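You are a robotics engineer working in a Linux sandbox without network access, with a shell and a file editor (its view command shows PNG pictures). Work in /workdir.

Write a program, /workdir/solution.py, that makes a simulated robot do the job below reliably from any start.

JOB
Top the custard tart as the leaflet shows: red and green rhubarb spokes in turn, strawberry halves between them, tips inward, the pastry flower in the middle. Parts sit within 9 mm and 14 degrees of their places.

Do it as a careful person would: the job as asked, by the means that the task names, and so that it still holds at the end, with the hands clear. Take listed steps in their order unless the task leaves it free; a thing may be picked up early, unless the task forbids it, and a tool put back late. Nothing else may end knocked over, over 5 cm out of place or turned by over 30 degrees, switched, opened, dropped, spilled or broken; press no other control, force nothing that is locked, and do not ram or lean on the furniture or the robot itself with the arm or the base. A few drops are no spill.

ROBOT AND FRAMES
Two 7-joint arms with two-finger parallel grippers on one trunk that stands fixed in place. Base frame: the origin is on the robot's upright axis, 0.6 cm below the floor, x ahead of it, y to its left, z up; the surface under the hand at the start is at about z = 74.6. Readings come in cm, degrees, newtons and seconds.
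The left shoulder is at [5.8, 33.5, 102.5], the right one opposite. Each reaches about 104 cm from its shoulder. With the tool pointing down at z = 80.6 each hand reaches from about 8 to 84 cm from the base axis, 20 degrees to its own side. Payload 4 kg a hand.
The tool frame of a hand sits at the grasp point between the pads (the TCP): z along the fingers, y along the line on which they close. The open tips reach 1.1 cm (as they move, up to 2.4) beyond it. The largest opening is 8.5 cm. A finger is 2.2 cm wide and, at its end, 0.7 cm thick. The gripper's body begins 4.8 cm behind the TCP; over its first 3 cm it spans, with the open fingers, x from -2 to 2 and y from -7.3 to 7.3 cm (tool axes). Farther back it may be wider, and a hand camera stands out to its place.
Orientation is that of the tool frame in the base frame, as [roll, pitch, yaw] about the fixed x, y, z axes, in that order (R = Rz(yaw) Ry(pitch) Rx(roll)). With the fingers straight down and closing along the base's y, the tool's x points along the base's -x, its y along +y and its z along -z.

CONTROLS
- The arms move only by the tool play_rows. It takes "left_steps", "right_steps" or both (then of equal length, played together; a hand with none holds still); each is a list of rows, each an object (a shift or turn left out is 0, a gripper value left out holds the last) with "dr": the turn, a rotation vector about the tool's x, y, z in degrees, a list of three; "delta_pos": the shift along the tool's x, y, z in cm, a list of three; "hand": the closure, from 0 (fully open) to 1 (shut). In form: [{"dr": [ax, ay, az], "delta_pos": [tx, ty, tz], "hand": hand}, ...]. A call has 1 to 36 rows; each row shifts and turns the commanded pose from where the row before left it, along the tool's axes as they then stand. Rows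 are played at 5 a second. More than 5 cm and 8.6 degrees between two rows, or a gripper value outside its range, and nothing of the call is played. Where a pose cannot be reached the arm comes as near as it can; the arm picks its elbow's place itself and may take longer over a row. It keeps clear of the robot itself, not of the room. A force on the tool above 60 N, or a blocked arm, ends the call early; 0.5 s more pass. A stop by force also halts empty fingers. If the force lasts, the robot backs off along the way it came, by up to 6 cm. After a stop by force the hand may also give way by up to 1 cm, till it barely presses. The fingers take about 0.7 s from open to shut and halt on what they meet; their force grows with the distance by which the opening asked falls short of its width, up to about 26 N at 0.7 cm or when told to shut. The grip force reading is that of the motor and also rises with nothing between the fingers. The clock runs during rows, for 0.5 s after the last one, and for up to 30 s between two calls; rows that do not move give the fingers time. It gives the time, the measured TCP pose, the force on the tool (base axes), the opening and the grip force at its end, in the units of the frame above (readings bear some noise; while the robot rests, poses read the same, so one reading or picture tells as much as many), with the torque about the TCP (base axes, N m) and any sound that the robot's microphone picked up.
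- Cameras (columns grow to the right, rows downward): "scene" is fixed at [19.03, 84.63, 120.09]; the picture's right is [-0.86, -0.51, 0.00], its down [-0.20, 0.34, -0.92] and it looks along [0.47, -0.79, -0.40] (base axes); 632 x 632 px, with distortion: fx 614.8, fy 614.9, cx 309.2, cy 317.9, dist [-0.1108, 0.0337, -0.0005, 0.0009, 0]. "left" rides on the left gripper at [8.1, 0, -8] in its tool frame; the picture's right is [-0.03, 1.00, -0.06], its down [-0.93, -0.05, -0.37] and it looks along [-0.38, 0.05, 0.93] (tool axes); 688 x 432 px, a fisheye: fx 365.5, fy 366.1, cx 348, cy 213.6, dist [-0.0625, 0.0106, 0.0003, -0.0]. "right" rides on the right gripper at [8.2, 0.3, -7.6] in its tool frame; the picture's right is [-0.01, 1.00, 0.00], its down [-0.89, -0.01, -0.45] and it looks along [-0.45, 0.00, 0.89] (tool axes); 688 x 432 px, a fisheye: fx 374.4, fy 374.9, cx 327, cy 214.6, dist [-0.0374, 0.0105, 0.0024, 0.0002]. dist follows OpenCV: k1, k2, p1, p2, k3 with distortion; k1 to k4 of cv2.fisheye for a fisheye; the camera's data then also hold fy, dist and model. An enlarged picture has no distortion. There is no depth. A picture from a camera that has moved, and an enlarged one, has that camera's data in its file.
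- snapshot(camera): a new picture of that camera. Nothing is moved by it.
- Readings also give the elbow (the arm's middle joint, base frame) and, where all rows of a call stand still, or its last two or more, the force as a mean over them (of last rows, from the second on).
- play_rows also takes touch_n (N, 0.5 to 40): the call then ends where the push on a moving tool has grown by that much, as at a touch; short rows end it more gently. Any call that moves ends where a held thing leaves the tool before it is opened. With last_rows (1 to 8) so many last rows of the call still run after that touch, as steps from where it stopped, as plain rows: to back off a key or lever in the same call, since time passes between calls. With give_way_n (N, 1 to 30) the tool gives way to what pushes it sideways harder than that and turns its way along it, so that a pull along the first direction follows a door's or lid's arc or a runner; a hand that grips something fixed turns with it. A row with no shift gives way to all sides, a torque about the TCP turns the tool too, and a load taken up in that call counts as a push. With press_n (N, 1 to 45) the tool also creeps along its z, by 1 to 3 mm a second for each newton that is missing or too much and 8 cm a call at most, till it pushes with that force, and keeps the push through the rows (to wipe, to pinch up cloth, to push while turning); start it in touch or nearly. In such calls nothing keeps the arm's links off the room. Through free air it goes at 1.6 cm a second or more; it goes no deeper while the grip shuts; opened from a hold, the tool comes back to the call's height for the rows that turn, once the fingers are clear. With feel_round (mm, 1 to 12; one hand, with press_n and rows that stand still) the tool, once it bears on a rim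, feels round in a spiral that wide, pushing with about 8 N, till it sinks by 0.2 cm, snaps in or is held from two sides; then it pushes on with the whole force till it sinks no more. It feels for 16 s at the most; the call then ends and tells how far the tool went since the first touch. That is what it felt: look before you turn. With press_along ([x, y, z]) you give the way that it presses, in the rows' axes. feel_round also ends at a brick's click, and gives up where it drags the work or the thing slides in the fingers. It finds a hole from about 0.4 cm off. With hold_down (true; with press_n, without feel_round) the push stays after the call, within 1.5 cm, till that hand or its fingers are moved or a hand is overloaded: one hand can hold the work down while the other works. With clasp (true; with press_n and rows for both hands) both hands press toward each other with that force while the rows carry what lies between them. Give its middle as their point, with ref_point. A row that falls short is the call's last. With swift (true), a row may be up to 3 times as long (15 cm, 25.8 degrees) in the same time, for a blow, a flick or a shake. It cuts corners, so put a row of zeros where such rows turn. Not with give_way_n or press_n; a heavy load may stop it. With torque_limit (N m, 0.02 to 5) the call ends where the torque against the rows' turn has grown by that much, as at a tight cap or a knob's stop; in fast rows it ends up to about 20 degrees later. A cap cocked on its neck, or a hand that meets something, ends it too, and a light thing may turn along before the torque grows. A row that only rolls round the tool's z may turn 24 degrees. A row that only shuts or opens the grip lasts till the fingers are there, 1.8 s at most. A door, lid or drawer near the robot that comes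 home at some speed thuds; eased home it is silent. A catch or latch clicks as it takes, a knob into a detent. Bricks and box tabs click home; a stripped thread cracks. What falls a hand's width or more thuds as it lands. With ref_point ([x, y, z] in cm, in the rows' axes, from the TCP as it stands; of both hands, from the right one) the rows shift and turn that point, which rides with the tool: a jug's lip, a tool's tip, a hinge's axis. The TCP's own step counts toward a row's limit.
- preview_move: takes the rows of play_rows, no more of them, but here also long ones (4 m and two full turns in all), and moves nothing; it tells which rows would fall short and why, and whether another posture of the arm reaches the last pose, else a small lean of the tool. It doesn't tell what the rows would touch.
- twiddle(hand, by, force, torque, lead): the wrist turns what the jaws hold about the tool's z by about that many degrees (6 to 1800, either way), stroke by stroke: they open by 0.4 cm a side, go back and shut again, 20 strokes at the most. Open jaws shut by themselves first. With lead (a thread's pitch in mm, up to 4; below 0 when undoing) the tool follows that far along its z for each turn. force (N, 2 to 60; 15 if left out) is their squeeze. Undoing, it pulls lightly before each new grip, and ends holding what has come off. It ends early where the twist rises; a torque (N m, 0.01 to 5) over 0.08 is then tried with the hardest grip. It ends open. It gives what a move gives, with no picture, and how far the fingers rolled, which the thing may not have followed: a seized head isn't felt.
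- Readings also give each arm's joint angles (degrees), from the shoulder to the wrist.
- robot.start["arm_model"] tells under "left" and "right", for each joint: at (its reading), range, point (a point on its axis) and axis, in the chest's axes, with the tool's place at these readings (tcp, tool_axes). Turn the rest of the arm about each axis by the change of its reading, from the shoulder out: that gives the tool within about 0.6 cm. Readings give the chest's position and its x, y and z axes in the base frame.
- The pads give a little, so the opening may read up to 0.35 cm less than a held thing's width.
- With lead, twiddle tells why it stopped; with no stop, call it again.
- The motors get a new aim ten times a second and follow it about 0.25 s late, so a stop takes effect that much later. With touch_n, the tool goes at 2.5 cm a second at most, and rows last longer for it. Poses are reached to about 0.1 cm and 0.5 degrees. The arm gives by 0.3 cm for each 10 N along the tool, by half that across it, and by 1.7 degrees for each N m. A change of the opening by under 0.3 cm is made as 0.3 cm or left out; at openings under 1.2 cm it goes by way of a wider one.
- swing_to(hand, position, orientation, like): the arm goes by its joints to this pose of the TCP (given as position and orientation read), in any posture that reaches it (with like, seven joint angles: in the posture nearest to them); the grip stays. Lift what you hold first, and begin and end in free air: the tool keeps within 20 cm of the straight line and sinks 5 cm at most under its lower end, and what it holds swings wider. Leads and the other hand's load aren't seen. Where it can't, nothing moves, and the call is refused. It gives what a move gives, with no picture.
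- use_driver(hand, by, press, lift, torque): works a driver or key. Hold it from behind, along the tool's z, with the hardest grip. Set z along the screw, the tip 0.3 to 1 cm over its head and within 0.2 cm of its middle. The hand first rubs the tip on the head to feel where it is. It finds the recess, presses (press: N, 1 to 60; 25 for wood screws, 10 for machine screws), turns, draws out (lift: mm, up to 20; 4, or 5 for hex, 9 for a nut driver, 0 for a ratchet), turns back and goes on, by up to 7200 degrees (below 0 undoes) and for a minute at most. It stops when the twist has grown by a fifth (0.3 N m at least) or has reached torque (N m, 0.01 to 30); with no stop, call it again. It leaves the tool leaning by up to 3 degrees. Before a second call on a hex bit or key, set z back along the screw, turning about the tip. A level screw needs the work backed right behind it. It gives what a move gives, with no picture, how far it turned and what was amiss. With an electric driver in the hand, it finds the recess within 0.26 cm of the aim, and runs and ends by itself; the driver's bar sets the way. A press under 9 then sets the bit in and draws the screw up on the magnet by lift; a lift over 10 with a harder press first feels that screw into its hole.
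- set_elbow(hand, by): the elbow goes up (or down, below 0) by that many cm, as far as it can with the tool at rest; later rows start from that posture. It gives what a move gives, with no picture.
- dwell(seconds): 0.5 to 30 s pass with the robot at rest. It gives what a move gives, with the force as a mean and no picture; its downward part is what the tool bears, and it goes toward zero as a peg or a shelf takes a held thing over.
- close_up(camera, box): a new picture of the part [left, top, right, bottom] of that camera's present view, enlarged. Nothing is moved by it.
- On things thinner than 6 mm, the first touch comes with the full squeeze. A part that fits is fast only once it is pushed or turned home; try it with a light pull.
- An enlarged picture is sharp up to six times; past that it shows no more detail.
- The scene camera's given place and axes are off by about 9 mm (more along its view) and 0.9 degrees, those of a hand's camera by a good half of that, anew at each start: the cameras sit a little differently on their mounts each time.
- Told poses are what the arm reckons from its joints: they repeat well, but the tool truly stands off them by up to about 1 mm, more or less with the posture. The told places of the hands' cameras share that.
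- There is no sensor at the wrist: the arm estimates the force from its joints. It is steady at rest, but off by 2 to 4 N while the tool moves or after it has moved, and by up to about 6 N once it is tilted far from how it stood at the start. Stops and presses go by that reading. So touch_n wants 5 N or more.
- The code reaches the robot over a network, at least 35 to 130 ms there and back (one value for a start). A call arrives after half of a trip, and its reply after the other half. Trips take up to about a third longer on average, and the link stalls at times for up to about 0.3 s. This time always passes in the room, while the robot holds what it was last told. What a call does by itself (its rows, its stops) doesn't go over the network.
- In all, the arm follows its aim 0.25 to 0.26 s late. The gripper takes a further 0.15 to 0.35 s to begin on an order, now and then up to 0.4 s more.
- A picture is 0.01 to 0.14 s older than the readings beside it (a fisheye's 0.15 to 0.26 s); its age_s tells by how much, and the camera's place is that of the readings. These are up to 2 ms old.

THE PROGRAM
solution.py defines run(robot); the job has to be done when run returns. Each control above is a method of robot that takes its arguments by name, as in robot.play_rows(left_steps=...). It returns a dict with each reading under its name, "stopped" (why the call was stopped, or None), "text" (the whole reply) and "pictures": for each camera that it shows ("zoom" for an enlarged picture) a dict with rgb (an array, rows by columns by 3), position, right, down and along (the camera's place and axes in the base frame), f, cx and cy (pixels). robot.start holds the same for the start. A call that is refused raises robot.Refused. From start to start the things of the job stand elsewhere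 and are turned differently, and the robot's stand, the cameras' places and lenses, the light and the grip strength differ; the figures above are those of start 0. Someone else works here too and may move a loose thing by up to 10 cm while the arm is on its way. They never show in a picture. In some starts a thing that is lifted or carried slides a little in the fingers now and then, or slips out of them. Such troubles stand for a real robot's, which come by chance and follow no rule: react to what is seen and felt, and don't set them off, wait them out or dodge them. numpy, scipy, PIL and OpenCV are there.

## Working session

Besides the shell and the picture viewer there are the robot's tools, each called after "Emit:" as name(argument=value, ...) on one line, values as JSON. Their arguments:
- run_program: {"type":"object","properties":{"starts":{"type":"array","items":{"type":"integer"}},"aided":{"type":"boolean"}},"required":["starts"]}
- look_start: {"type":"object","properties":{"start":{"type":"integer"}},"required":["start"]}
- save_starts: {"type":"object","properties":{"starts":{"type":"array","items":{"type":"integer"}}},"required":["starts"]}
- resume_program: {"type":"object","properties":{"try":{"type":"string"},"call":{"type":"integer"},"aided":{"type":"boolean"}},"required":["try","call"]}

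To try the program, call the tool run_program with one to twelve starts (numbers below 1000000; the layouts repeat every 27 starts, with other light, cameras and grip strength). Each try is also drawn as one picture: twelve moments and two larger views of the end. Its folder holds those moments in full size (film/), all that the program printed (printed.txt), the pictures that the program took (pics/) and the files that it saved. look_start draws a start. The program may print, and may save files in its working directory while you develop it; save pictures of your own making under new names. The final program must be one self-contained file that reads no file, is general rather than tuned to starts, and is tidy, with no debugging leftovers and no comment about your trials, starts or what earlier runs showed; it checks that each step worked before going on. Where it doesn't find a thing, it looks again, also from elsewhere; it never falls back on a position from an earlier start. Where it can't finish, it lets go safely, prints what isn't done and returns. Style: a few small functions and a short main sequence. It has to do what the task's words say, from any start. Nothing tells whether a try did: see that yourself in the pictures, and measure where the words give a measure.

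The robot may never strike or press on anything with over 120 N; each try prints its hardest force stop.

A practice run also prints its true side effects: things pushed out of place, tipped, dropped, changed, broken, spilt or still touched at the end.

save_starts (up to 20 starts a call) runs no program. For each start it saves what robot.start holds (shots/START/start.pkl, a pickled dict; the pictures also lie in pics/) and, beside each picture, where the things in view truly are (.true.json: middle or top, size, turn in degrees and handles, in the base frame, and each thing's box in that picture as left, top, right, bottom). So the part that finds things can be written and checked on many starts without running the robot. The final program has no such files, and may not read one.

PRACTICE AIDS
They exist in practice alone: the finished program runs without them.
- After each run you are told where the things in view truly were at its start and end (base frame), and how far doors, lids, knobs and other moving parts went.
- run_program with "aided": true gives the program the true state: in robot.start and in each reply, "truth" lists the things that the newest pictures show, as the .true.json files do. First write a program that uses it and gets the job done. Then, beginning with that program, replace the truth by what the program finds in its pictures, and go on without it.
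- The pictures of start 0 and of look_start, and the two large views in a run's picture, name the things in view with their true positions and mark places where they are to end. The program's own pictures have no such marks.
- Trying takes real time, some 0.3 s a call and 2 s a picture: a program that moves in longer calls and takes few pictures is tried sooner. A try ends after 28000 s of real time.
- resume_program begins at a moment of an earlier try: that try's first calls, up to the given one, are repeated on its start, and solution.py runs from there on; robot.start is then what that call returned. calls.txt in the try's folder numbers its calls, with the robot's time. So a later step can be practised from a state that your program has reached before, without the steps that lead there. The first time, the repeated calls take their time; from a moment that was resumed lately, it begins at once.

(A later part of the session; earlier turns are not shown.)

```bash
cd /workdir; cat dev/p2.py
```

```text
# ---------------------------------------------------------------- the arms

UPPER_ARM, FOREARM, HAND_LENGTH = 42.08, 31.44, 30.95
JOINT_LOW, JOINT_HIGH = np.array([[-90, -30, -1, 18, -75, 15, -168], [90, 120, 1, 140, 75, 112, 168]])
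TOUCH_FORCE, HOLD_FORCE = 6, 1.2                    # newtons: on the tool; between the fingers


class Trouble(Exception):
    """The job cannot go on."""


def tool_pose(position, yaw, lean=0, roll=0):
    """Fingers down, the camera looking toward yaw; a lean points the fingers that way too."""
    return pose(position, yaw, -lean, roll) @ pose(pitch=180)


def shifted(tool, shift):
    return pose(shift) @ tool


class Arm:
    def __init__(self, robot, name):
        self.robot, self.name, self.side = robot, name, 1 if name == "left" else -1
        self.shoulder = np.add(robot.start["chest position"], [6, 33 * self.side, 0])
        self.mount, self.partner = np.eye(4), None
        self.berth, self.parked = np.array([40, 3 + 30 * self.side, 98]), False
        self.note(robot.start)

    def note(self, reply):
        """Keep the readings of a reply; true if its call ran to the end."""
        position, angles, self.joints, self.gap, self.grip_force = (
            reply[f"{self.name}_{key}"] for key in ("position", "orientation", "joint angles", "finger_gap", "finger_force"))
        self.tool = pose(position, *angles[::-1])
        return reply.get("stopped") is None

    def heading(self, points):
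        return np.degrees(np.arctan2(points[..., 1] - self.shoulder[1], points[..., 0] - self.shoulder[0]))

    def joints_for(self, tool):
        """The joint angles for a tool pose, with the elbow up."""
        wrist = moved(tool, [0, 0, -HAND_LENGTH])
        stretch, heading = np.linalg.norm(wrist - self.shoulder, axis=-1), self.heading(wrist)
        elbow = np.arccos(np.clip((stretch ** 2 - UPPER_ARM ** 2 - FOREARM ** 2) / (2 * UPPER_ARM * FOREARM), -1, 1))
        slope = (np.arccos((wrist[..., 2] - self.shoulder[2]) / stretch)
                 - np.arctan2(FOREARM * np.sin(elbow), UPPER_ARM + FOREARM * np.cos(elbow)))
        hand = np.linalg.inv(pose(yaw=heading, pitch=np.degrees(slope + elbow))) @ tool @ pose(yaw=180)
        twist, bend, spin = Rotation.from_matrix(hand[..., :3, :3]).as_euler("ZYZ", degrees=True).T
        return np.stack([-self.side * heading, np.degrees(slope), 0 * slope, np.degrees(elbow),
                         self.side * twist, bend, self.side * spin], -1)

    def tool_at(self, joints):
        heading, slope, _, elbow, twist, bend, spin = joints.T
        return (pose(self.shoulder, -self.side * heading, slope) @ pose([0, 0, UPPER_ARM], 0, elbow)
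                @ pose([0, 0, FOREARM], self.side * twist, bend) @ pose([0, 0, HAND_LENGTH], self.side * spin + 180))

    def reaches(self, tool):
        joints = self.joints_for(tool)
        return ((joints > JOINT_LOW) & (joints < JOINT_HIGH)).all(-1)

    def drawn_in(self, tool, distance):
        return shifted(tool, moved(pose(yaw=self.heading(tool[:3, 3])), [-distance, 0, 0]))

    def is_at(self, tool):
        return np.allclose(self.tool[:3, 3], tool[:3, 3], atol=1) and np.allclose(self.tool[:3, :3], tool[:3, :3], atol=0.06)

    def swing(self, tool, splits=2):
        """Go to a pose by the joints; where the robot finds no way, in halves, and at last straight."""
        joints, angles = self.joints_for(tool), Rotation.from_matrix(tool[:3, :3]).as_euler("xyz", degrees=True)
        try:
            self.note(self.robot.swing_to(hand=self.name, position=tool[:3, 3].tolist(),
                                          orientation=angles.tolist(), like=joints.tolist()))
        except self.robot.Refused:
            if not splits:
                self.glide(tool, 3)
            elif self.swing(self.tool_at((self.joints_for(self.tool) + joints) / 2), splits - 1):
                self.swing(tool, splits - 1)
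        return self.is_at(tool)

    def play(self, rows, **options):
        return self.note(self.robot.play_rows(**{f"{self.name}_steps": rows}, **options))

    def glide(self, tool, step=1.0, **options):
        """Move straight to a pose nearby, by at most step cm a row."""
        way = np.linalg.inv(self.tool) @ tool
        turn = Rotation.from_matrix(way[:3, :3]).as_rotvec(degrees=True)
        count = int(np.clip(math.ceil(max(np.linalg.norm(way[:3, 3]) / step, np.linalg.norm(turn) / 6)), 1, 35))
        rows = [{"dr": (turn / count).tolist(),
                 "delta_pos": Rotation.from_rotvec(-turn * i / count, degrees=True).apply(way[:3, 3] / count).tolist()}
                for i in range(count)]
        return self.play(rows + [{"delta_pos": [0, 0, 0]}], **options)

    def lower(self, tool, step=0.15):
        """Go down gently. Give None on arrival, or the height at which the hand twice met something."""
        touches = []
        while len(touches) < 4:
            if self.glide(tool, step, touch_n=TOUCH_FORCE):
                return None
            touches.append(self.tool[2, 3])
            if any(abs(touches[-1] - earlier) < 0.2 for earlier in touches[:-1]):
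                break
            self.glide(shifted(self.tool, [0, 0, 0.6]))
        self.glide(shifted(self.tool, [0, 0, 0.1]))
        return touches[-1]

    def open_to(self, gap):
        self.play([{"hand": float(np.clip(1 - gap / FULL_GAP, 0, 1))}])

    def squeeze(self, width):
        """Close on a part until it is held lightly; false if the fingers meet nothing.

        The jaws move by whole millimetres, three at the least, and crush what holds them back by
        more than one. So each step takes a run-up and asks for as little as will gain a millimetre.
        """
        step = 0.06
        while self.grip_force < HOLD_FORCE and self.gap > width - 0.8:
            gap = self.gap
            self.open_to(gap + 0.3)
            self.open_to(gap - step)
            step = 0.06 if self.gap < gap else step + 0.015
        return self.grip_force >= HOLD_FORCE

    def holds(self):
        forces = [self.grip_force]
        while np.mean(forces) < 0.6 and len(forces) < 4:
            self.note(self.robot.dwell(seconds=0.5))
            forces.append(self.grip_force)
        return np.mean(forces) > 0.22

    def look(self):
        self.note(self.robot.dwell(seconds=0.5))
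        return View(self.robot.snapshot(camera=self.name)["pictures"][self.name], self.tool, self.gap, self.mount)

    def rise_to(self, height):
        if self.tool[2, 3] < height - 3:
            self.swing(shifted(self.drawn_in(self.tool, 5), [0, 0, height - self.tool[2, 3]]))

    def park(self, spin=0):
        """Go out of the other arm's way."""
        if not self.parked:
            self.rise_to(self.berth[2] - 7)
            self.parked = self.swing(tool_pose(self.berth, self.heading(self.berth) + 180 - self.side * spin))

    def take_turn(self):
        self.partner.park()
        self.parked = False


# ---------------------------------------------------------------- room for the hand

CARRY_HEIGHT, VIEW_HEIGHT, SIDE_LIMIT = 8.3, 21, 56          # of the TCP over the table; of the hand beside the tart
HAND_BALLS = np.array([(8.5, 0, -9, 3), (5, 0, -12, 3), (7, 0, -19, 3.5), (-5, 0, -11.5, 2.2), (0, 4.8, -5.2, 2.6),
                       (0, -4.8, -5.2, 2.6), (0, 0, -5, 2.6), (0, 0, -11, 4.5), (0, 0, -19, 5.5), (0, 0, -29, 6)])


def hover(scene, tool):
    """The pose at carrying height above a tool pose."""
    raised = tool.copy()
    raised[..., 2, 3] = scene.table + CARRY_HEIGHT
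    return raised


def obstacles(scene, except_for=()):
    """Points on the boards, the rim, the leaflet and the parts."""
    rim = np.vstack([ring(radius, RIM_TOP - CUSTARD_TOP, 240) for radius in (RIM_INNER - 0.05, 10.85, RIM_OUTER + 0.1)])
    sheet = grid((0, -LEAFLET_WIDTH / 2 - 1), (LEAFLET_HEIGHT + 1, LEAFLET_WIDTH / 2 + 1.5), 0, 0.7).reshape(-1, 3)
    sheet = sheet[:, [0, 1, 0]] * [LEAFLET_BACK / LEAFLET_HEIGHT, 1, 1]
    tops = [moved(board, grid(-BOARD_SIZE / 2, BOARD_SIZE / 2 + 0.1, 0, 1 / 3).reshape(-1, 3)) for board in scene.boards]
    return np.vstack([*tops, moved(scene.tart, rim), moved(scene.leaflet, sheet),
                      *(part.body[::2] for part in scene.parts if part not in except_for)])


def hand_room(scene, arm, tools, points):
    """For each tool pose, how far the gripper's body, camera and wrist stay from everything."""
    middles = moved(tools, HAND_BALLS[:, :3])
    room = np.min([cKDTree(points).query(middles, distance_upper_bound=9)[0], middles[..., 2] - scene.table,
                   SIDE_LIMIT - abs(middles[..., 1] - scene.tart[1, 3]), apart(middles, arm.partner.berth) - 19], 0)
    return (room - HAND_BALLS[:, 3]).min(-1)


def finger_room(tools, points, width, opening):
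    """For each tool pose, how far the fingers stay from the points while they open beyond a width."""
    points = points[apart(points, tools[:, :3, 3].mean(0)) < width / 2 + 4]
    local = moved(np.linalg.inv(tools), points)
    x, y, z = abs(local[..., 0]), abs(local[..., 1]) - width / 2, local[..., 2] - tip_reach(width)
    room = np.full(len(tools), 1.0)
    for half, thickness, back in ((1.1, 0.7, 0), (1.4, 1.9, 1.8)):
        beyond = np.stack([x - half, np.maximum(y - opening / 2 - thickness, -y), z + back])
        distance = np.linalg.norm(np.maximum(beyond, 0), axis=0) + np.minimum(beyond.max(0), 0)
        room = np.minimum(room, distance.min(-1, initial=1))
    return room


def travel(arm, scene, goal):
    """Swing to a pose, drawing the hand in and up on the way as far as it takes to clear everything."""
    arm.take_turn()
    points, routes = obstacles(scene), []
    for distance, rise in ((0, 0), (0, 2.5), (6, 2.5), (12, 5), (12, 12)):
        ends = [shifted(arm.drawn_in(tool, distance), [0, 0, np.clip(scene.table + CARRY_HEIGHT + rise - tool[2, 3], 0, rise)])
                for tool in (arm.tool, goal)]
        path = arm.tool_at(np.linspace(*map(arm.joints_for, ends), 20)[1:-1])
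        room = min(hand_room(scene, arm, path, points).min(), path[:, 2, 3].min() - scene.table - CARRY_HEIGHT + 2.5, 1.5)
        routes.append((room, ends + [goal] if rise else [goal]))
    return all(arm.swing(tool) for tool in max(routes, key=lambda route: route[0])[1])


# ---------------------------------------------------------------- choosing the next move

Grip = namedtuple("Grip", "axis along width cost")      # the closing direction and the pads' place in a part's frame
Move = namedtuple("Move", "cost arm part width pick drop result")


def make_grips(turns, alongs, width, cost):
    return [Grip(pose(yaw=turn)[:3, 0], along, width, cost + abs(along - alongs[0])) for turn in turns for along in alongs]


STICK_GRIPS = make_grips((90, 270), (0, 1.2, -1.2), 1.8, 0) + make_grips((0, 180), (0,), 5.8, 1.5)
GRIPS = {FLOWER: make_grips(np.arange(22.5, 360, 45), (0,), 4.6, 0), RED: STICK_GRIPS, GREEN: STICK_GRIPS,
         BERRY: make_grips((90, 270), (-0.5, -0.8, -1.1), 2.8, 0) + make_grips((0, 180), (0,), 3.2, 4)}
LEAN, ROLL, RISE = np.array(list(itertools.product(range(-56, 36, 7), (0, -6, 6), (0, 0.35, 0.85)))).T
STANCE_COST = (LEAN / 20) ** 2 + abs(ROLL) / 4 + 6 * RISE
PICK_OPENING, REGRIP_COST, IMPOSSIBLE = 0.8, 4, 1000.0


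def fingertip_depth(tools, width):
    """The height of the lowest corner of the fingertips."""
    corners = [(x, y * (width / 2 + 0.9), tip_reach(width)) for x in (-1.1, 1.1) for y in (-1, 1)]
    return moved(tools, corners)[..., 2].min(-1)


def grasps(part, grip):
    """The tool poses, one for each stance, that take a part by a grip."""
    axis, point = part.pose[:3, :3] @ grip.axis, moved(part.pose, [grip.along, 0, 0.5])
    tools = tool_pose((0, 0, 0), math.degrees(math.atan2(axis[1], axis[0])) - 90, LEAN, ROLL)
    pads = moved(tools, [0, 0, tip_reach(grip.width)]) + tools[:, :3, 0] * np.clip(LEAN / 40, -1.1, 1.1)[:, None]
    floor = part.body[abs((part.body - point) @ np.cross(axis, [0, 0, 1])) < 1.1, 2].min()
    tools[:, 2, 3] = floor + 0.15 + RISE - fingertip_depth(tools, grip.width)
    tools[:, :2, 3] = (point - pads)[:, :2]
    return tools


def pose_costs(scene, arms, tools, points, width, opening):
    """For each arm and tool pose, how awkward it is to go down there."""
    tight = 0.5 - finger_room(tools, points[points[:, 2] > fingertip_depth(tools, width).min() + 0.1], width, opening)
    cost = 20 * np.maximum(tight, 0) ** 2 + IMPOSSIBLE * (tight > 0.65)
    for failed in scene.failures:
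        cost += 2 * (apart(tools[:, :3, 3], failed[:3, 3]) < 3) * (tools[:, :3, 1] @ failed[:3, 1] > 0.9)
    near = np.array([2 - hand_room(scene, arm, tools, points) for arm in arms])
    reached = np.array([arm.reaches(tools) & arm.reaches(hover(scene, tools)) for arm in arms])
    return cost + np.maximum(near, 0) ** 2 + IMPOSSIBLE * ((near > 1.8) | ~reached)


def options(scene, arms, part, points, opening):
    """The tool poses for a part, by grip and stance, and their costs by grip, arm and stance."""
    tools = [grasps(part, grip) for grip in GRIPS[part.kind]]
    return np.array(tools), np.array([pose_costs(scene, arms, poses, points, grip.width, opening)
                                      for poses, grip in zip(tools, GRIPS[part.kind])])


def pick_options(scene, arms, part):
    tools, costs = options(scene, arms, part, obstacles(scene, [part]), PICK_OPENING)
    for cost, grip in zip(costs, GRIPS[part.kind]):
        slope = abs(part.pose[2, :3] @ grip.axis)
        cost += grip.cost + STANCE_COST + (8 * slope ** 2 if slope < 0.7 else IMPOSSIBLE)
    return tools, costs


def drop_options(scene, arms, place, points):
    """As options, for each of the ways round in which a part fills the place."""
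    turned = [Part(place.kind, place.pose @ pose(yaw=turn)) for turn in range(0, 360, place.shape.symmetry)]
    return [(result, *options(scene, arms, result, points, 0)) for result in turned]


def direct_move(arms, part, picks, drops):
    """The best way from where a part lies straight to a place."""
    costs = np.array([picks[1] + costs for _, _, costs in drops]) + IMPOSSIBLE * (abs(LEAN) > 30)
    way, grip, arm, stance = np.unravel_index(costs.argmin(), costs.shape)
    result, tools, _ = drops[way]
    return Move(costs.min() + IMPOSSIBLE * (tilt_of(part.pose) > 5), arms[arm], part, GRIPS[part.kind][grip].width,
                picks[0][grip, stance], tools[grip, stance], result)


def free_spot(scene):
    """A bare spot on the table in front of the tart, which both arms reach."""
    spots = np.array([scene.tart[:3, 3] + [x, y, -CUSTARD_TOP] for x in (-20, -26) for y in (0, 8, -8)])
    return spots[np.minimum(cKDTree(obstacles(scene)).query(spots)[0], 7).argmax()]


def regrip_move(scene, arms, part, picks):
    """The best way to lay a part on a free spot, as nearly upright as the wrist can turn it."""
    up = part.pose[:3, :3] @ ([0.17, 0, 0.98] if tilt_of(part.pose) > 140 else [0, 0, 1])      # over the blunt end
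    upright = up @ picks[0][..., :3, :3] @ tool_pose((0, 0, 0), 0, LEAN, ROLL)[:, 2, :3].T
    tilts = np.degrees(np.arccos(np.clip(upright, -1, 1)))
    costs = picks[1] + 0.4 * np.maximum(tilts.min(-1) - max(20, tilt_of(part.pose) - 90), 0)[:, None]
    grip, arm, stance = np.unravel_index(costs.argmin(), costs.shape)
    width, pick = GRIPS[part.kind][grip].width, picks[0][grip, stance]
    held = np.linalg.inv(pick) @ part.pose
    tools = np.vstack([tool_pose((0, 0, 0), yaw, LEAN, ROLL) for yaw in range(0, 360, 30)])
    lowest = np.minimum(moved(tools @ held, part.shape.body)[..., 2].min(-1), fingertip_depth(tools, width) - 0.15)
    tools[:, :3, 3] = free_spot(scene) - np.column_stack([(tools @ held)[:, :2, 3], lowest])
    drop_costs = (pose_costs(scene, [arms[arm]], tools, obstacles(scene, [part]), width, PICK_OPENING)[0]
                  + np.tile(tilts[grip, stance], 12) + abs((tools @ held)[:, 0, 0]))
    drop = tools[drop_costs.argmin()]
    result = Part(part.kind, pose([*(drop @ held)[:2, 3], scene.table], yaw_of(drop @ held)))
    return Move(costs.min() + REGRIP_COST + IMPOSSIBLE * (drop_costs.min() > IMPOSSIBLE), arms[arm], part, width,
                pick, drop, result)


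def best_move(scene, arms, parts, goals):
    """Share the parts out among the places, and give the easiest of those moves."""
    points = obstacles(scene, parts)
    all_drops = [drop_options(scene, arms, place, points) for place in goals]
    moves = []
    for part in parts:
        picks = pick_options(scene, arms, part)
        regrip = regrip_move(scene, arms, part, picks)
        moves.append([min(direct_move(arms, part, picks, drops),
                          regrip._replace(cost=regrip.cost + min((costs + STANCE_COST).min() for _, _, costs in drops)),
                          key=lambda move: move.cost) for drops in all_drops] or [regrip])
    pairs = linear_sum_assignment([[min(move.cost, IMPOSSIBLE) for move in row] for row in moves])
    return min((moves[i][j] for i, j in zip(*pairs)), key=lambda move: move.cost)


def next_move(scene, arms):
    """First clear what lies amiss on the tart, then follow the leaflet; failing that, move what is in the way."""
    kind = scene.open_places()[0].kind
    goals = [place for place in scene.open_places() if place.kind == kind]
    loose = scene.loose_parts()
    wanted = [part for part in loose if part.kind == kind]
    choices = [([part], goals if part in wanted else []) for part in loose if scene.on_tart(part.middle)]
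    choices += [(wanted, goals)] if wanted else []
    choices += [([part], []) for part in loose if any(0 < apart(part.middle, other.middle) < 6 for other in wanted)]
    moves = (best_move(scene, arms, *choice) for choice in choices)
    return next((move for move in moves if move.cost < 40), None)


# ---------------------------------------------------------------- looking round

NOMINAL_TABLE, FIRST_LOOKS = 74.6, [(64, 3), (62, 18), (62, -12)]
SEARCH_SPOTS = [(0, 0), (0, 26), (0, -26), (-20, 0), (-16, 32), (-16, -32), (14, 34), (14, -34)]     # from the tart


def look_round(arm, spot, table, twist=0):
    """Pictures of a spot from four sides."""
    arm.take_turn()
    arm.rise_to(table + VIEW_HEIGHT - 3)
    views = []
    for spin in sorted(np.array([-135, -45, 45, 135]) + twist, reverse=arm.joints[6] > 0):
        yaw = arm.heading(spot) + 180 - arm.side * spin
        tool = tool_pose(moved(pose([*spot[:2], table], yaw), [-4, 0, VIEW_HEIGHT]), yaw)
        if not arm.swing(arm.drawn_in(tool, max(apart(tool[:3, 3], arm.shoulder) - 67, 0))):
            raise Trouble(f"the {arm.name} arm met something on its way")
        views.append(arm.look())
    return views


def inspect(scene, arms, spot):
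    """Bring what is known around a spot up to date, looking from other sides each time."""
    arm = min(arms, key=lambda arm: apart(spot, arm.shoulder) + 5 * arm.parked)
    arm.open_to(FULL_GAP)
    scene.inspections += 1
    views = look_round(arm, spot, scene.table, wrap(17 * scene.inspections, 44))
    if apart(spot, scene.tart[:3, 3]) < 8:
        scene.locate_tart(views)
    scene.locate_parts(views, spot[:2])
    scene.align_pattern()


def search(scene, arms, near):
    """Look near a spot, and then farther and farther off until no part is missing."""
    middle = scene.tart[:2, 3]
    spots = [middle + np.clip(near[:2] - middle, (-22, -34), (14, 34))]
    for spot in spots + sorted(middle + SEARCH_SPOTS, key=lambda spot: apart(spot, near)):
        inspect(scene, arms, spot)
        if not scene.lacks_parts():
            break


def feel_table(arm, spot):
    """The table's height, by touch."""
    arm.open_to(2.8)
    tool = tool_pose([*spot, NOMINAL_TABLE + tip_reach(2.8)], arm.heading(spot) + 180)
    arm.swing(shifted(tool, [0, 0, 7]))
    arm.glide(shifted(tool, [0, 0, 2.5]))
    for depth in (0.5, 3.5):
        if (touch := arm.lower(shifted(tool, [0, 0, -depth]), step=0.1)) is not None:
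            arm.glide(shifted(arm.tool, [0, 0, 6]), 2)
            return touch - tip_reach(2.8)
    raise Trouble("the table top was not felt")


def survey(arms, ahead):
    """Feel the table, calibrate the hand cameras and find the things; None if the tart does not show."""
    first = look_round(arms[0], np.array(ahead), NOMINAL_TABLE)
    middle = rough_tart(first, NOMINAL_TABLE + CUSTARD_TOP)[:2]
    scene = Scene(feel_table(arms[0], middle - [24, 0]))
    tart_views, side_views, sides = {}, {}, {arm: middle + [0, 26 * arm.side] for arm in arms}
    for arm in arms:
        arm.berth = np.array([32, middle[1] + 32 * arm.side, scene.table + 24])
        arm.open_to(FULL_GAP)
        tart_views[arm] = first if arm is arms[0] else look_round(arm, middle, scene.table)
        side_views[arm] = look_round(arm, sides[arm], scene.table)
        arm.mount = rough_mount(tart_views[arm] + side_views[arm], scene.table + 1.15)
        for view in tart_views[arm] + side_views[arm]:
            view.set_mount(arm.mount)
    over_tart, beside = sum(tart_views.values(), []), sum(side_views.values(), [])
    for _ in range(2):                                  # the second time with the refined mounts
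        if not scene.locate_tart(over_tart):
            return None
        scene.locate_fixtures(over_tart + beside)
        scene.parts = []
        for arm in arms:
            scene.locate_parts(side_views[arm], sides[arm], 26)
            own = [part for part in scene.parts if apart(part.middle, sides[arm]) < 26]
            arm.mount = refine_mount(arm.mount, tart_views[arm] + side_views[arm], own)
            scene.locate_parts(side_views[arm], sides[arm], 26)
    scene.align_pattern()
    return scene


def find_things(arms):
    for arm in arms:
        arm.park(spin=np.clip(arm.joints[6], -150, 150))
    for ahead in FIRST_LOOKS:
        if scene := survey(arms, ahead):
            if scene.lacks_parts():
                search(scene, arms, scene.tart[:3, 3])
            return scene
    raise Trouble("the tart was not found")


# ---------------------------------------------------------------- moving a part

MOST_MOVES = 45


def let_go(arm, scene):
    """Open just enough to free what is held, and rise clear of it."""
    arm.open_to(arm.gap + 0.55)
    arm.glide(shifted(arm.tool, [0, 0, 1.5]), 0.4)
    arm.glide(hover(scene, arm.tool), 1.5)


def set_down(arm, scene, tool):
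    arm.glide(shifted(tool, [0, 0, 1.8]))
    arm.lower(shifted(tool, [0, 0, 0.1]))
    let_go(arm, scene)


def tart_stayed(arm, scene):
    """Whether the tart still stands where it stood. If one picture leaves doubt, look round and come back."""
    def shows(views):
        middle, _, clarity = fit_rim([view.without(scene.parts) for view in views], scene.tart[:3, 3])
        return clarity > CLEAR_RIM and apart(middle, scene.tart[:3, 3]) < 0.45

    back = arm.tool
    return shows([arm.look()]) or shows(look_round(arm, scene.tart[:3, 3], scene.table)) and travel(arm, scene, back)


def pick_up(scene, move):
    """Look at the part once more, then grip it lightly and lift it."""
    arm, part, expected = move.arm, move.part, move.part.pose
    if not travel(arm, scene, hover(scene, move.pick)):
        return False
    arm.open_to(move.width + PICK_OPENING)
    found_again = sum(apart(failed[:3, 3], move.pick[:3, 3]) < 2 for failed in scene.failures) > 1
    if not (scene.confirm(part, [arm.look()]) or found_again):
        return False
    tool = part.pose @ np.linalg.inv(expected) @ move.pick
    arm.glide(shifted(tool, [0, 0, 2]))
    arm.lower(tool)
    scene.parts = [other for other in scene.parts if other is not part]
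    if arm.tool[2, 3] < tool[2, 3] + 0.6 and arm.squeeze(move.width):
        arm.glide(hover(scene, arm.tool))
        if arm.holds():
            return True
    let_go(arm, scene)
    return False


def put_down(scene, arms, move):
    """Carry the part to its place, set it down gently and look how it lies; or else take it back."""
    arm, result = move.arm, move.result
    ready = travel(arm, scene, hover(scene, move.drop)) and (not scene.on_tart(result.middle) or tart_stayed(arm, scene))
    if not arm.holds():
        return False
    if ready:
        set_down(arm, scene, move.drop)
        scene.parts.append(result)
        return scene.confirm(result, [arm.look()])
    if not travel(arm, scene, hover(scene, move.pick)):
        raise Trouble(f"the {arm.name} arm met something on its way")
    set_down(arm, scene, move.pick)
    inspect(scene, arms, scene.tart[:3, 3])
    return False


def top_tart(scene, arms):
    """Move part after part, until a look from all sides shows every place filled."""
    fruitless = 0
    for _ in range(MOST_MOVES):
        if not scene.open_places():
            inspect(scene, arms, scene.tart[:3, 3])
            if not scene.open_places():
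                return
        move = next_move(scene, arms)
        fruitless = 0 if move else fruitless + 1
        if fruitless > 2:
            raise Trouble(f"no {scene.open_places()[0].kind} was found that could be laid")
        if not move:
            search(scene, arms, scene.tart[:3, 3])
        elif not (pick_up(scene, move) and put_down(scene, arms, move)):
            scene.failures.append(move.pick)
            search(scene, arms, move.arm.tool[:3, 3])
    raise Trouble("too many moves went wrong")


def give_up(scene, arms, reason):
    """Lay down what is held, and say what is left to do."""
    for arm in arms:
        if scene and arm.holds():
            arm.lower(shifted(arm.tool, [0, 0, scene.table + 0.2 - fingertip_depth(arm.tool, arm.gap)]))
            let_go(arm, scene)
    missing = Counter(place.kind for place in (scene.open_places() if scene else places(np.eye(4))))
    print(f"Not done, because {reason}. Not in place:", ", ".join(f"{count} x {kind}" for kind, count in missing.items()))


def run(robot):
    arms = left, right = Arm(robot, "left"), Arm(robot, "right")
    left.partner, right.partner = right, left
    scene = None
    try:
        scene = find_things(arms)
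        top_tart(scene, arms)
        print("The tart is topped.")
    except (Trouble, robot.Refused) as reason:
        give_up(scene, arms, reason)
    for arm in arms:
        arm.park()
```

```bash
cd /workdir; cat dev/p3.py; cat dev/x0.py; cat dev/x1.py; cat dev/x2.py; cat dev/rs.py; cat dev/ed.py
```

```text
# ---- development logging only
import pickle, time, contextlib, traceback, json
np.set_printoptions(precision=2, suppress=True, linewidth=200)
_S = dict(n=0, t=0, truth=None, views=[])
def _log(*a): print(f"[{_S['t']:.0f}s #{_S['n']}]", *a, file=_S['f'], flush=True)
def _d(T): return f"{T[:3,3]} y{yaw_of(T):.0f} t{min(tilt_of(T),180-tilt_of(T)) if T[2,2]<-.3 else tilt_of(T):.0f}"
class _Robot:
    def __init__(s, r): s._r = r; s.start = r.start; s.Refused = r.Refused
    def __getattr__(s, k):
        def call(**kw):
            _S['n'] += 1
            try: r = getattr(s._r, k)(**kw)
            except s.Refused as e: _log('REFUSED', k, str(kw)[:300], e); raise
            _S['t'] = r.get('time_s', _S['t'])
            if k == 'snapshot': _S['truth'] = r.get('truth')
            else:
                x = [l for l in r['text'].split('\n') if l and not l.startswith(('time_s', 'left_', 'right_', 'chest')) and 'joints allow' not in l]
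                if r.get('stopped') or x: _log('NOTE', k, str(r.get('stopped') or x).split('; the comm')[0])
            return r
        return call
def _true(p):
    T = _S['truth']
    if isinstance(T, dict): T = T.get('things') or sum((v if isinstance(v, list) else v.get('things', []) for v in T.values()), [])
    if not T: return ''
    t = min(T, key=lambda t: np.linalg.norm(p.middle - t['centre']) + 9 * (t['name'][:3] != p.kind[:3]))
    return f"vs-true {p.middle - t['centre']} y{wrap(yaw_of(p.pose) - t['yaw'], p.shape.symmetry):.0f} T{t['tilt']}" if t['name'][:3] == p.kind[:3] else ''
def _wrap(owner, name, after):
    f = owner[name] if isinstance(owner, dict) else getattr(owner, name)
    def g(*a, **k):
        t = time.process_time(); r = f(*a, **k); after(r, time.process_time() - t, *a, **k); return r
    owner.__setitem__(name, g) if isinstance(owner, dict) else setattr(owner, name, g)
def _look(v, dt, arm):
    v.n = _S['n']
    pickle.dump(dict(pic={k: x for k, x in v.picture.items() if k != 'rgb'}, tool=v.tool, gap=arm.gap, mount=arm.mount, hand=arm.name, truth=_S['truth'],
                     scene=_S.get('scene') and dict(table=_S['scene'].table, tart=_S['scene'].tart, leaflet=_S['scene'].leaflet, parts=[(p.kind, p.pose) for p in _S['scene'].parts]),
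                     move=_S.get('move')), open(f"v{_S['n']:04d}.pkl", 'wb'))
_wrap(Arm, 'look', _look)
_S['g'] = []
_wrap(Arm, 'open_to', lambda r, dt, a, g: _S['g'].append(f'{g:.2f}>{a.gap:.2f}/{a.grip_force:.1f}'))
_wrap(Arm, 'squeeze', lambda r, dt, a, w: _log(' squeeze', r, w, 'gap', a.gap, 'F', a.grip_force, *[x for x in _S['g'][1:] if float(x.split('/')[1]) > .25]))
_wrap(Arm, 'lower', lambda r, dt, a, tool, **k: _S['g'].clear() or _log(' lower', r, 'err', a.tool[:3, 3] - tool[:3, 3], 'gap', a.gap, 'F', a.grip_force))
_confirm = Scene.confirm
def _c(s, p, V):
    m, y = p.middle, yaw_of(p.pose); r = _confirm(s, p, V)
    W = [v.without([q for q in s.parts if q is not p]) for v in V]; q = p if r else fit(p, W, LEVEL)
    if len(V) == 1 or not r or apart(m, q.middle) > .25:
        _log(' confirm' if r else ' LOST', len(V), p.kind[:3], 'shift', (q.middle - m)[:2], f"y{wrap(yaw_of(q.pose) - y):.0f} mis {misfit(q, W):.3f}", _true(q))
    return r
Scene.confirm = _c
_lp = Scene.locate_parts
def _l(s, V, *a):
    old = list(s.parts); t = time.process_time(); _lp(s, V, *a)
    _log('locate', a, len(s.parts), '%.1fs' % (time.process_time() - t))
    if _S.get('scene'):
        for p in s.parts:
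            if p not in old: _log('  NEW', p.kind[:3], _d(p.pose), '%.0f %.3f' % (tilt_of(p.pose), misfit(p, V)), _true(p))
Scene.locate_parts = _l
_G = globals()
def _sv(s, dt, *a):
    if s is None: return _log('NO TART')
    arms = a[0]
    _S['scene'] = s; _log('table', s.table, 'tart', _d(s.tart), 'leaflet', _d(s.leaflet), 'boards', len(s.boards), [a.mount[:3, 3] for a in arms], '%.0fs' % dt)
    for p in s.parts: _log('  part', p.kind[:3], _d(p.pose))
    pickle.dump(dict(boards=s.boards, mounts={a.name: a.mount for a in arms}, table=s.table), open('survey.pkl', 'wb'))
_wrap(_G, 'survey', _sv)
def _nm(m, dt, s, arms):
    if m is None: return _log('NO MOVE')
    _S['move'] = dict(kind=m.part.kind, part=m.part.pose, pick=m.pick, drop=m.drop, result=m.result.pose.copy(), width=m.width)
    _log('MOVE' if s.on_tart(m.result.middle) else 'RELAY', m.arm.name, m.part.kind[:3], f'c{m.cost:.1f} w{m.width}', 'part', _d(m.part.pose), 'pick', _d(m.pick), 'drop', _d(m.drop), '%.1fs' % dt)
_wrap(_G, 'next_move', _nm)
_wrap(_G, 'fit_rim', lambda r, dt, V, m: _log(' rim', len(V), r[0][:2], (r[0] - m)[:2], 'q%.2f' % r[2]))
_wrap(_G, 'pick_up', lambda r, dt, *a: r or _log('PICK FAILED'))
_wrap(_G, 'put_down', lambda r, dt, *a: r or _log('PUT FAILED'))
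_run = run
def run(robot):
    _S['f'] = open('log.txt', 'w'); t = time.time()
    try: _run(_Robot(robot))
    except Exception: _log(traceback.format_exc())
    s = _S.get('scene')
    if s:
        E = [min((apart(p.middle, q.middle), abs(wrap(yaw_of(p.pose) - yaw_of(q.pose), p.shape.symmetry))) for p in s.parts) for q in places(s.tart)]
        _log('END open', len(s.open_places()), 'max', np.max(E, 0), 'fail', len(s.failures), 'real %.0f' % (time.time() - t))
    r = robot.snapshot(camera='scene')
    if r.get('truth'): json.dump(r['truth'], open('end.json', 'w'))
def to(arm,g): return arm.play([{'hand':1-g/8.5}])
def rd(arm,n):
    F=[arm.grip_force]
    for _ in range(n-1): arm.note(arm.robot.dwell(seconds=.5));F.append(arm.grip_force)
    return F
def hx(F,k=1): return ''.join('%x'%min(round(f*k),15) for f in F)
def goto(scene,arms,part,lean,dz,along=-.5,turns=(90,270),w=2.8,inward=False,**_):
    e=part.pose;C=[]
    for arm in arms:
      for g in make_grips(turns,(along,),w,0):
        t=grasps(part,g)[(LEAN==(lean*-np.sign(g.axis[1]) if inward else lean))&(ROLL==0)&(RISE==0)];C.append((pose_costs(scene,[arm],t,obstacles(scene,[part]),w,.8)[0,0]+.1*apart(part.middle,arm.shoulder),t[0],arm))
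    c,tool,arm=min(C,key=lambda c:c[0])
    if c>100: return None
    travel(arm,scene,hover(scene,tool));arm.open_to(w+.8)
    if not scene.confirm(part,[arm.look()]): return None
    tool=shifted(part.pose@np.linalg.inv(e)@tool,[0,0,dz]);arm.glide(shifted(tool,[0,0,2]));arm.lower(tool);return arm,tool
def trials(scene,arms,conds,rounds=1):
    B=sorted([p for p in scene.parts if p.kind==BERRY and tilt_of(p.pose)<5],key=lambda p:p.middle[0])
    for part in B*rounds:
        for c in conds:
            if part not in scene.parts: break
            r=goto(scene,arms,part,**c)
            if r is not None:
                conds.remove(c);conds.append(c);yield c,*r;to(r[0],c.get('w',2.8)+.8);r[0].glide(hover(scene,r[0].tool));break
def carry(arm):
    t=arm.tool;arm.glide(shifted(t,[0,0,.8]));F=[arm.grip_force]
    arm.play([{'delta_pos':[s*.4,0,0],'dr':[0,0,s*3]} for s in (1,-1,-1,1)*5]);F.append(arm.grip_force)
    arm.note(arm.robot.dwell(seconds=6));F.append(arm.grip_force);arm.glide(t,.3);return F
def top_tart(scene,arms):
    arm=arms[1];R=[]
    for s in (5,5.1,5.2):
        to(arm,6);to(arm,s);G=[arm.gap]
        for _ in range(12): to(arm,arm.gap-.28);G.append(arm.gap)
        print(*['%d'%round(100*(g+.3*i)-500) for i,g in enumerate(G)])
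    for c,arm,tool in trials(scene,arms,[dict(lean=l,along=a,dz=-.05,inward=True) for l,a in ((21,-.8),(7,-.8),(14,-.8),(0,-.6),(21,-1.1),(14,-.5),(0,-.8))]):
        o=[]
        for rep in range(12):
            arm.glide(tool);to(arm,2.8+.1*(rep%2));seq=[];L=[]
            while arm.gap>2.4 and len(L)<8:
                gap=arm.gap;to(arm,gap+.3);g2=arm.gap;t=_S['t'];to(arm,gap-.1);f=arm.grip_force;R.append((gap,g2,arm.gap,f,_S['t']-t))
                L.append('%d,%d>%d/%.1f(%.1f)'%(round(100*gap),round(100*g2)-30,round(100*arm.gap),f,_S['t']-t))
                if f>1.2: break
            if f>3.5 or arm.gap<2.5 or arm.gap>2.8: o+=['|']+L
            else: o.append('.')
            if arm.gap<2.41: break
            to(arm,3.6)
        print(c['lean'],c['along'],*o)
    np.save('R.npy',R)
def top_tart(scene,arms):
    rng=np.random.default_rng(int(scene.tart[0,3]*1000));mid=scene.tart[:3,3];out=[]
    def drop(arm,spot,kind):
        for _ in range(200):
            t=hover(scene,tool_pose(spot,rng.uniform(0,360),rng.choice([-56,-45,30]),rng.uniform(-20,20)))
            t[:2,3]-=t[:2,2]*2
            if arm.reaches(t) and hand_room(scene,arm,t[None],obstacles(scene)).min()>2: break
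        else: t=hover(scene,tool_pose(spot,arm.heading(spot)+180))
        travel(arm,scene,t);arm.open_to(arm.gap+2);arm.open_to(FULL_GAP)
        a=arms[len(out)%2] if abs(spot[1])<12 else arms[int(spot[1]<0)];a.open_to(FULL_GAP)
        V=look_round(a,spot,scene.table,rng.uniform(-20,20));out.append((kind,spot,[v.n for v in V]));pickle.dump(out,open('drops.pkl','wb'))
    spots=[mid+[*(rng.uniform(5,9)*np.array([np.cos(a),np.sin(a)])),0] for a in (0,1.6,3.1,4.7)]+[mid+[-19,-8,0],mid+[-19,6,0],mid+[-6,20,0],mid+[-6,-20,0]]
    for _ in range(24):
        move=next_move(scene,arms)
        if not move or not spots: break
        if move.part.kind!=BERRY:
            if not (pick_up(scene,move) and put_down(scene,arms,move)): scene.failures.append(move.pick);inspect(scene,arms,move.arm.tool[:2,3])
        elif pick_up(scene,move): drop(move.arm,spots.pop(0),BERRY)
    for p,s in zip([p for p in scene.parts if p.kind==RED][:2]+[p for p in scene.parts if p.kind==GREEN][:1]+[p for p in scene.parts if p.kind==FLOWER],([2,28,0],[-20,18,0],[2,-26,0],[-20,-20,0])):
        m=regrip_move(scene,arms,p,pick_options(scene,arms,p))
        if m.cost<100 and pick_up(scene,m): drop(m.arm,mid+np.array(s)*[1,1 if s[1]*m.arm.side>0 else -1.2,1],p.kind)
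    arm=arms[0];arm.open_to(FULL_GAP)
    for k,p in enumerate([p for p in scene.parts if p.kind in(RED,GREEN) and scene.on_tart(p.middle) and p.middle[0]<mid[0]-2][:2]):
        u=(p.middle-mid)*[1,1,0];u/=np.linalg.norm(u);end=p.middle-2.9*u
        t=tool_pose(end+[0,0,7]-u*3,math.degrees(math.atan2(u[1],u[0])),20)
        if arm.reaches(t) and hand_room(scene,arm,t[None],obstacles(scene)).min()>1 and travel(arm,scene,t):
            x,y=arm.look().project(end);cv2.imwrite(f'end{k}.png',arm.robot.close_up(camera='left',box=[int(x-50),int(y-50),int(x+50),int(y+50)])['pictures']['zoom']['rgb'][...,::-1])
# usage: rs.py extra.py run_dir:call ... : solution.py that restores the scene as logged in the first view after that call
import sys;sys.path.insert(0,'dev')
from lv import *
import base64,re
A=[]
for a in sys.argv[2:]:
    d,call=a.split(':');d='runs/'+d;call=int(call)
    n=[k for k in numbers(d) if k>call][0];sc=P(f'{d}/v{n:04d}.pkl')['scene'];sv=P(d+'/survey.pkl')
    last=P(f'{d}/v{[k for k in numbers(d) if k<=call+1][-1]:04d}.pkl')
    if last['scene'] is None and sc is None: sc=P(f'{d}/v{[k for k in numbers(d) if k>n][0]:04d}.pkl')['scene']
    A.append((last['hand'],last['tool'][:3,3],sc,sv))
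blob=base64.b64encode(pickle.dumps(A))
open('solution.py','w').write(open('dev/sol.py').read()+open('dev/p3.py').read()+f'''
def find_things(arms):
    import base64
    _,_,sc,sv=min(pickle.loads(base64.b64decode({blob})),key=lambda a:apart(a[1],arms[a[0]=='right'].tool[:3,3]))
    s=Scene(sc['table'],sc['tart'],sc['leaflet'],sv['boards'],[Part(k,q) for k,q in sc['parts']]);_S['scene']=s
    for a in arms: a.mount=sv['mounts'][a.name];a.berth=np.array([32,s.tart[1,3]+32*a.side,s.table+24])
    return s
'''+open(sys.argv[1]).read())
class Ed:
    def __init__(s,f): s.f=f;s.s=open(f).read()
    def __call__(s,a,b):
        assert s.s.count(a)==1,(s.s.count(a),a)
        s.s=s.s.replace(a,b);open(s.f,'w').write(s.s)
    def between(s,a,b,new):
        assert s.s.count(a)==1,(s.s.count(a),a)
        i=s.s.index(a);j=s.s.index(b,i) if b else len(s.s)
        s.s=s.s[:i]+new+s.s[j:];open(s.f,'w').write(s.s)
```

```bash
cd /workdir; sed -n 200,412p dev/p1.py
```

```text
        self.told[:3] = np.array([picture[key] for key in ("right", "down", "along", "position")]).T
        self.set_mount(mount)
        self.log = np.log(cv2.GaussianBlur(picture["rgb"].astype(np.float32), (0, 0), 0.8) + 3)
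        chroma = self.log[..., [0, 2]] - self.log[..., 1:2]
        red, blue = chroma[..., 0], chroma[..., 1]
        redness, greenness = red + 0.5 * blue, -red - 0.35 * blue
        seeds = {"red": redness > np.maximum(surroundings(redness) + 0.3, 0.58),
                 "green": (greenness > np.maximum(surroundings(greenness), -0.03) + 0.16)
                 & (blue < -0.25) & (red < 0.09)}
        self.edges = {colour: edge_distance(chroma, mask) for colour, mask in seeds.items()}
        self.redness, self.free = red, self.free_of_fingers(gap)
        self.greyness = np.maximum(np.percentile((red - blue)[self.free > 0], 75) - (red - blue), 0)

    def set_mount(self, mount):
        """Correct the camera's told pose by the error of its mount."""
        self.camera = self.told @ mount
        self.eye = self.camera[:3, 3]

    def free_of_fingers(self, gap):
        free = np.zeros(self.log.shape[:2], np.uint8)
        free[3:-3, 3:-3] = 1
        levels = [(1.3, -0.12, 1.0, tip_reach(gap) + 0.2), (1.4, -0.12, 1.9, tip_reach(gap) - 3.5),
                  (2.2, -0.3, 4.5, tip_reach(gap) - 4.6), (2.2, -2.5, 6.0, tip_reach(gap) - 7.5)]
        for side, pair in itertools.product((1, -1), zip(levels, levels[1:])):
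            corners = [(x, side * (gap / 2 + y), z) for half, inner, outer, z in pair
                       for x in (-half, half) for y in (inner, outer)]
            cv2.fillConvexPoly(free, cv2.convexHull(self.project(moved(self.tool, corners)).astype(np.int32)), 0)
        return free

    def project(self, points):
        local = (points - self.eye) @ self.camera[:3, :3]
        aside = np.hypot(local[..., 0], local[..., 1]) + 1e-9
        angle, lens = np.arctan2(aside, local[..., 2]), self.picture
        scale = angle * np.polyval([*lens["dist"][::-1], 1], angle ** 2) / aside
        return local[..., :2] * scale[..., None] * [lens["f"], lens["fy"]] + [lens["cx"], lens["cy"]]

    def rays(self, pixels):
        """Lines of sight in the camera's axes."""
        lens = self.picture
        matrix = np.array([[lens["f"], 0, lens["cx"]], [0, lens["fy"], lens["cy"]], [0, 0, 1]])
        flat = cv2.fisheye.undistortPoints(pixels[None].astype(float), matrix, np.array(lens["dist"]))[0]
        return np.column_stack([flat, np.ones(len(flat))])

    def sample(self, image, points, order=1):
        where = np.moveaxis(self.project(points)[..., ::-1], -1, 0)
        if image.ndim == 3:
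            layers = np.moveaxis(image, -1, 0)
            return np.stack([ndimage.map_coordinates(i, where, order=order, mode="nearest") for i in layers], -1)
        return ndimage.map_coordinates(image, where, order=order, mode="nearest")

    def sees(self, points):
        return self.sample(self.free, points, 0) > 0

    def without(self, parts):
        """This view, blind where the given parts show."""
        view = copy.copy(self)
        view.free = self.free.copy()
        for part in parts:
            outline = cv2.convexHull(self.project(part.body).round().astype(np.int32))
            cv2.fillConvexPoly(view.free, outline, 0)
            cv2.polylines(view.free, [outline], True, 0, 5)
        return view


def vote(views, points, mask_of):
    """Count the views that see each point, and the share of them in which it lies in a mask."""
    seen = np.array([view.sees(points) for view in views])
    hits = np.array([view.sample(mask_of(view), points, 0) for view in views])
    return seen.sum(0), (seen & hits).sum(0) / np.maximum(seen.sum(0), 1)


# ---------------------------------------------------------------- finding the parts

LOOSE = np.array([2, 2, 0.6, 0.5, 0.5, 2])          # how far a fit may stray: cm and radians
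LEVEL = np.array([2, 2, 1e-3, 1e-3, 1e-3, 2])
SURE_FIT, GOOD_FIT, POOR_FIT = 0.05, 0.14, 0.19      # mean misfits of an outline


def outline_errors(part, view):
    """Points on the part's outline, how far outside its colour patch they lie, and the slope of that."""
    shape = part.shape
    eye = (view.eye - part.pose[:3, 3]) @ part.pose[:3, :3]
    front = np.einsum("nfk,nk->nf", shape.normals, eye - shape.points) > 0
    on_outline = (front & shape.skin).sum(1) == 1
    if part.kind == BERRY:                                      # its cut end is partly red
        on_outline &= front.sum(1) == 1
    points = moved(part.pose, shape.points[on_outline])
    seen = view.sees(points)
    points = points[seen & (seen.sum() > 0.3 * len(points))]
    probes = points + 0.03 * np.eye(4, 3, -1)[:, None]
    error = view.sample(view.edges[shape.colour], probes)
    error = error * np.linalg.norm(points - view.eye, axis=1) / view.picture["f"]
    return points, error[0], (error[1:] - error[0]).T / 0.03


def face_errors(part, view):
    """The same for an upturned berry, whose errors are those in the redness of its cut face."""
    points, expected, used = CUT_FACE
    points = moved(part.pose, points)
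    seen = used & view.sees(points)
    seen &= seen.sum() > 0.6 * used.sum()
    probes = points + 0.03 * np.eye(4, 3, -1)[:, None, None]
    redness = ndimage.gaussian_filter(view.sample(view.redness, probes), (0, 1, 1))
    core = np.median(redness[0, :12, 11:14])
    contrast = max(np.median((redness[0] - core)[expected > 0.7] / expected[expected > 0.7]), 0.3)
    error = 0.7 * (np.clip((redness - core) / contrast, 0, 1.1) - expected)[:, seen]
    return points[seen], error[0], (error[1:] - error[0]).T / 0.03


def fit_errors(part, view):
    return (face_errors if part.face_up else outline_errors)(part, view)


def misfit(part, views):
    """The mean error. Its geometric mean over the views forgives one that glare has spoilt."""
    errors = [fit_errors(part, view)[1] for view in views]
    means = [abs(np.clip(error, -0.5, 0.3)).mean() for error in errors if len(error)]
    return np.prod(means) ** (1 / len(means)) if len(means) >= min(2, len(views)) else 1.0


def robust_weights(errors, scale):
    return 1 / np.sqrt(1 + (errors / scale) ** 2) / 0.15


def fit(part, views, freedom=LOOSE, rounds=12):
    """Shift and turn a part until its outline matches all the views."""
    part, strayed = Part(part.kind, part.pose.copy()), np.zeros(6)
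    for scale in np.geomspace(0.5, 0.07, rounds):
        points, errors, slopes = map(np.concatenate, zip(*(fit_errors(part, v) for v in views)))
        pivot, weights = part.middle, robust_weights(errors, scale)
        rows = np.hstack([slopes, np.cross(points - pivot, slopes)]) * weights[:, None]
        step = -np.linalg.solve(rows.T @ rows + np.diag(freedom ** -2.0 + 2),
                                rows.T @ (errors * weights) + strayed / freedom ** 2)
        strayed += step
        part.pose[:3, 3] -= pivot
        part.pose = nudge(step) @ part.pose
        part.pose[:3, 3] += pivot
    return part


def petal_yaw(flower, views):
    """The direction of one of the flower's eight petals, by the dark creases between them."""
    rings, creases = np.array([ring(r, 0.9, 360) for r in (1.3, 1.5, 1.7)]) + flower.pose[:3, 3], 0
    for view in views:
        brightness = view.sample(view.log, rings).mean((0, 2))
        broad, fine = (ndimage.gaussian_filter1d(brightness, width, mode="wrap") for width in (7.5, 1.8))
        creases += ((broad - fine) * view.sees(rings[-1])).reshape(8, 45).sum(0)
    return creases.argmax() + 22.5


def best_fit(guesses, views):
    """Fit all guesses roughly and the likeliest ones finely, each at its own height and tilt."""
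    rough = sorted((fit(guess, views, LEVEL, 5) for guess in guesses), key=lambda part: misfit(part, views))
    return min((fit(part, views, LEVEL) for part in rough[:3]), key=lambda part: misfit(part, views))


def likeliest(explanations, views):
    part = min(explanations, key=lambda pair: pair[0] * (misfit(pair[1], views) + 0.015))[1]
    if part.kind == FLOWER:
        part.pose = part.pose @ pose(yaw=wrap(petal_yaw(part, views) - yaw_of(part.pose), 45))
    return part


def overlap(a, b):
    """Whether two parts would have to be inside each other."""
    return any((moved(np.linalg.inv(p.pose), q.body) @ p.shape.faces[:, :3].T + p.shape.faces[:, 3]).max(1).min() < -0.45
               for p, q in ((a, b), (b, a))) if apart(a.middle, b.middle) < 6 else False


# ---------------------------------------------------------------- finding the tart, the leaflet and the boards

WORK_AREA = (36, -54), (94, 62)
CLEAR_RIM = 0.28


def edge_map(view, area):
    """The strength of colour edges on a level grid, as a function of their direction."""
    colours = view.sample(view.log, area)
    along_x, along_y = (ndimage.gaussian_filter(colours, (1, 1, 0), order=o) for o in ((1, 0, 0), (0, 1, 0)))
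    tensor = np.stack([(a * b).sum(-1) for a, b in ((along_x, along_x), (along_x, along_y), (along_y, along_y))])
    return tensor * view.sees(area)


def rough_tart(views, height, step=0.2):
    """The middle of the best circle of the rim's size."""
    area = grid(*WORK_AREA, height, step)
    x, y = np.mgrid[-60:61, -60:61] * step
    radius = np.hypot(x, y) + 1e-6
    band = ((radius > RIM_INNER - 0.3) & (radius < RIM_OUTER + 0.3)) / radius ** 2
    score = 0
    for view in views:
        xx, xy, yy = edge_map(view, area)
        strength = xx + yy + 0.06 ** 2
        score += cv2.filter2D((xx - yy) / strength, -1, band * (x * x - y * y), borderType=cv2.BORDER_CONSTANT)
        score += cv2.filter2D(2 * xy / strength, -1, band * 2 * x * y, borderType=cv2.BORDER_CONSTANT)
    return area[np.unravel_index(score.argmax(), score.shape)]


def fit_rim(views, middle):
    """Match both edges of the fluted rim near a guess: its middle, a crest's direction, and how well it shows."""
    outward = ring(1, 0, 6 * FLUTES + 1)
    angle = np.arctan2(outward[:, 1], outward[:, 0])

    def mismatch(guess):
        wave = FLUTE_DEPTH * np.cos(FLUTES * (angle - guess[2] / RIM_OUTER))
        radii = np.add.outer(np.add.outer([RIM_INNER, RIM_OUTER], [-0.08, 0.08]), wave)
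        darkening = []
        for view in views:
            points = radii[..., None] * outward + middle + [*guess[:2], RIM_TOP - CUSTARD_TOP]
            points[0, :, outward @ (view.eye - middle) < RIM_INNER, 2] = middle[2]      # the wall's foot shows
            brightness = view.sample(view.log[..., 1], points)
            darkening += list((brightness[:, 0] - brightness[:, 1])[view.sees(points[:, 0])])
        return -np.tanh(np.array(darkening) / 0.15).sum() / max(len(darkening), 4 * FLUTES)
```

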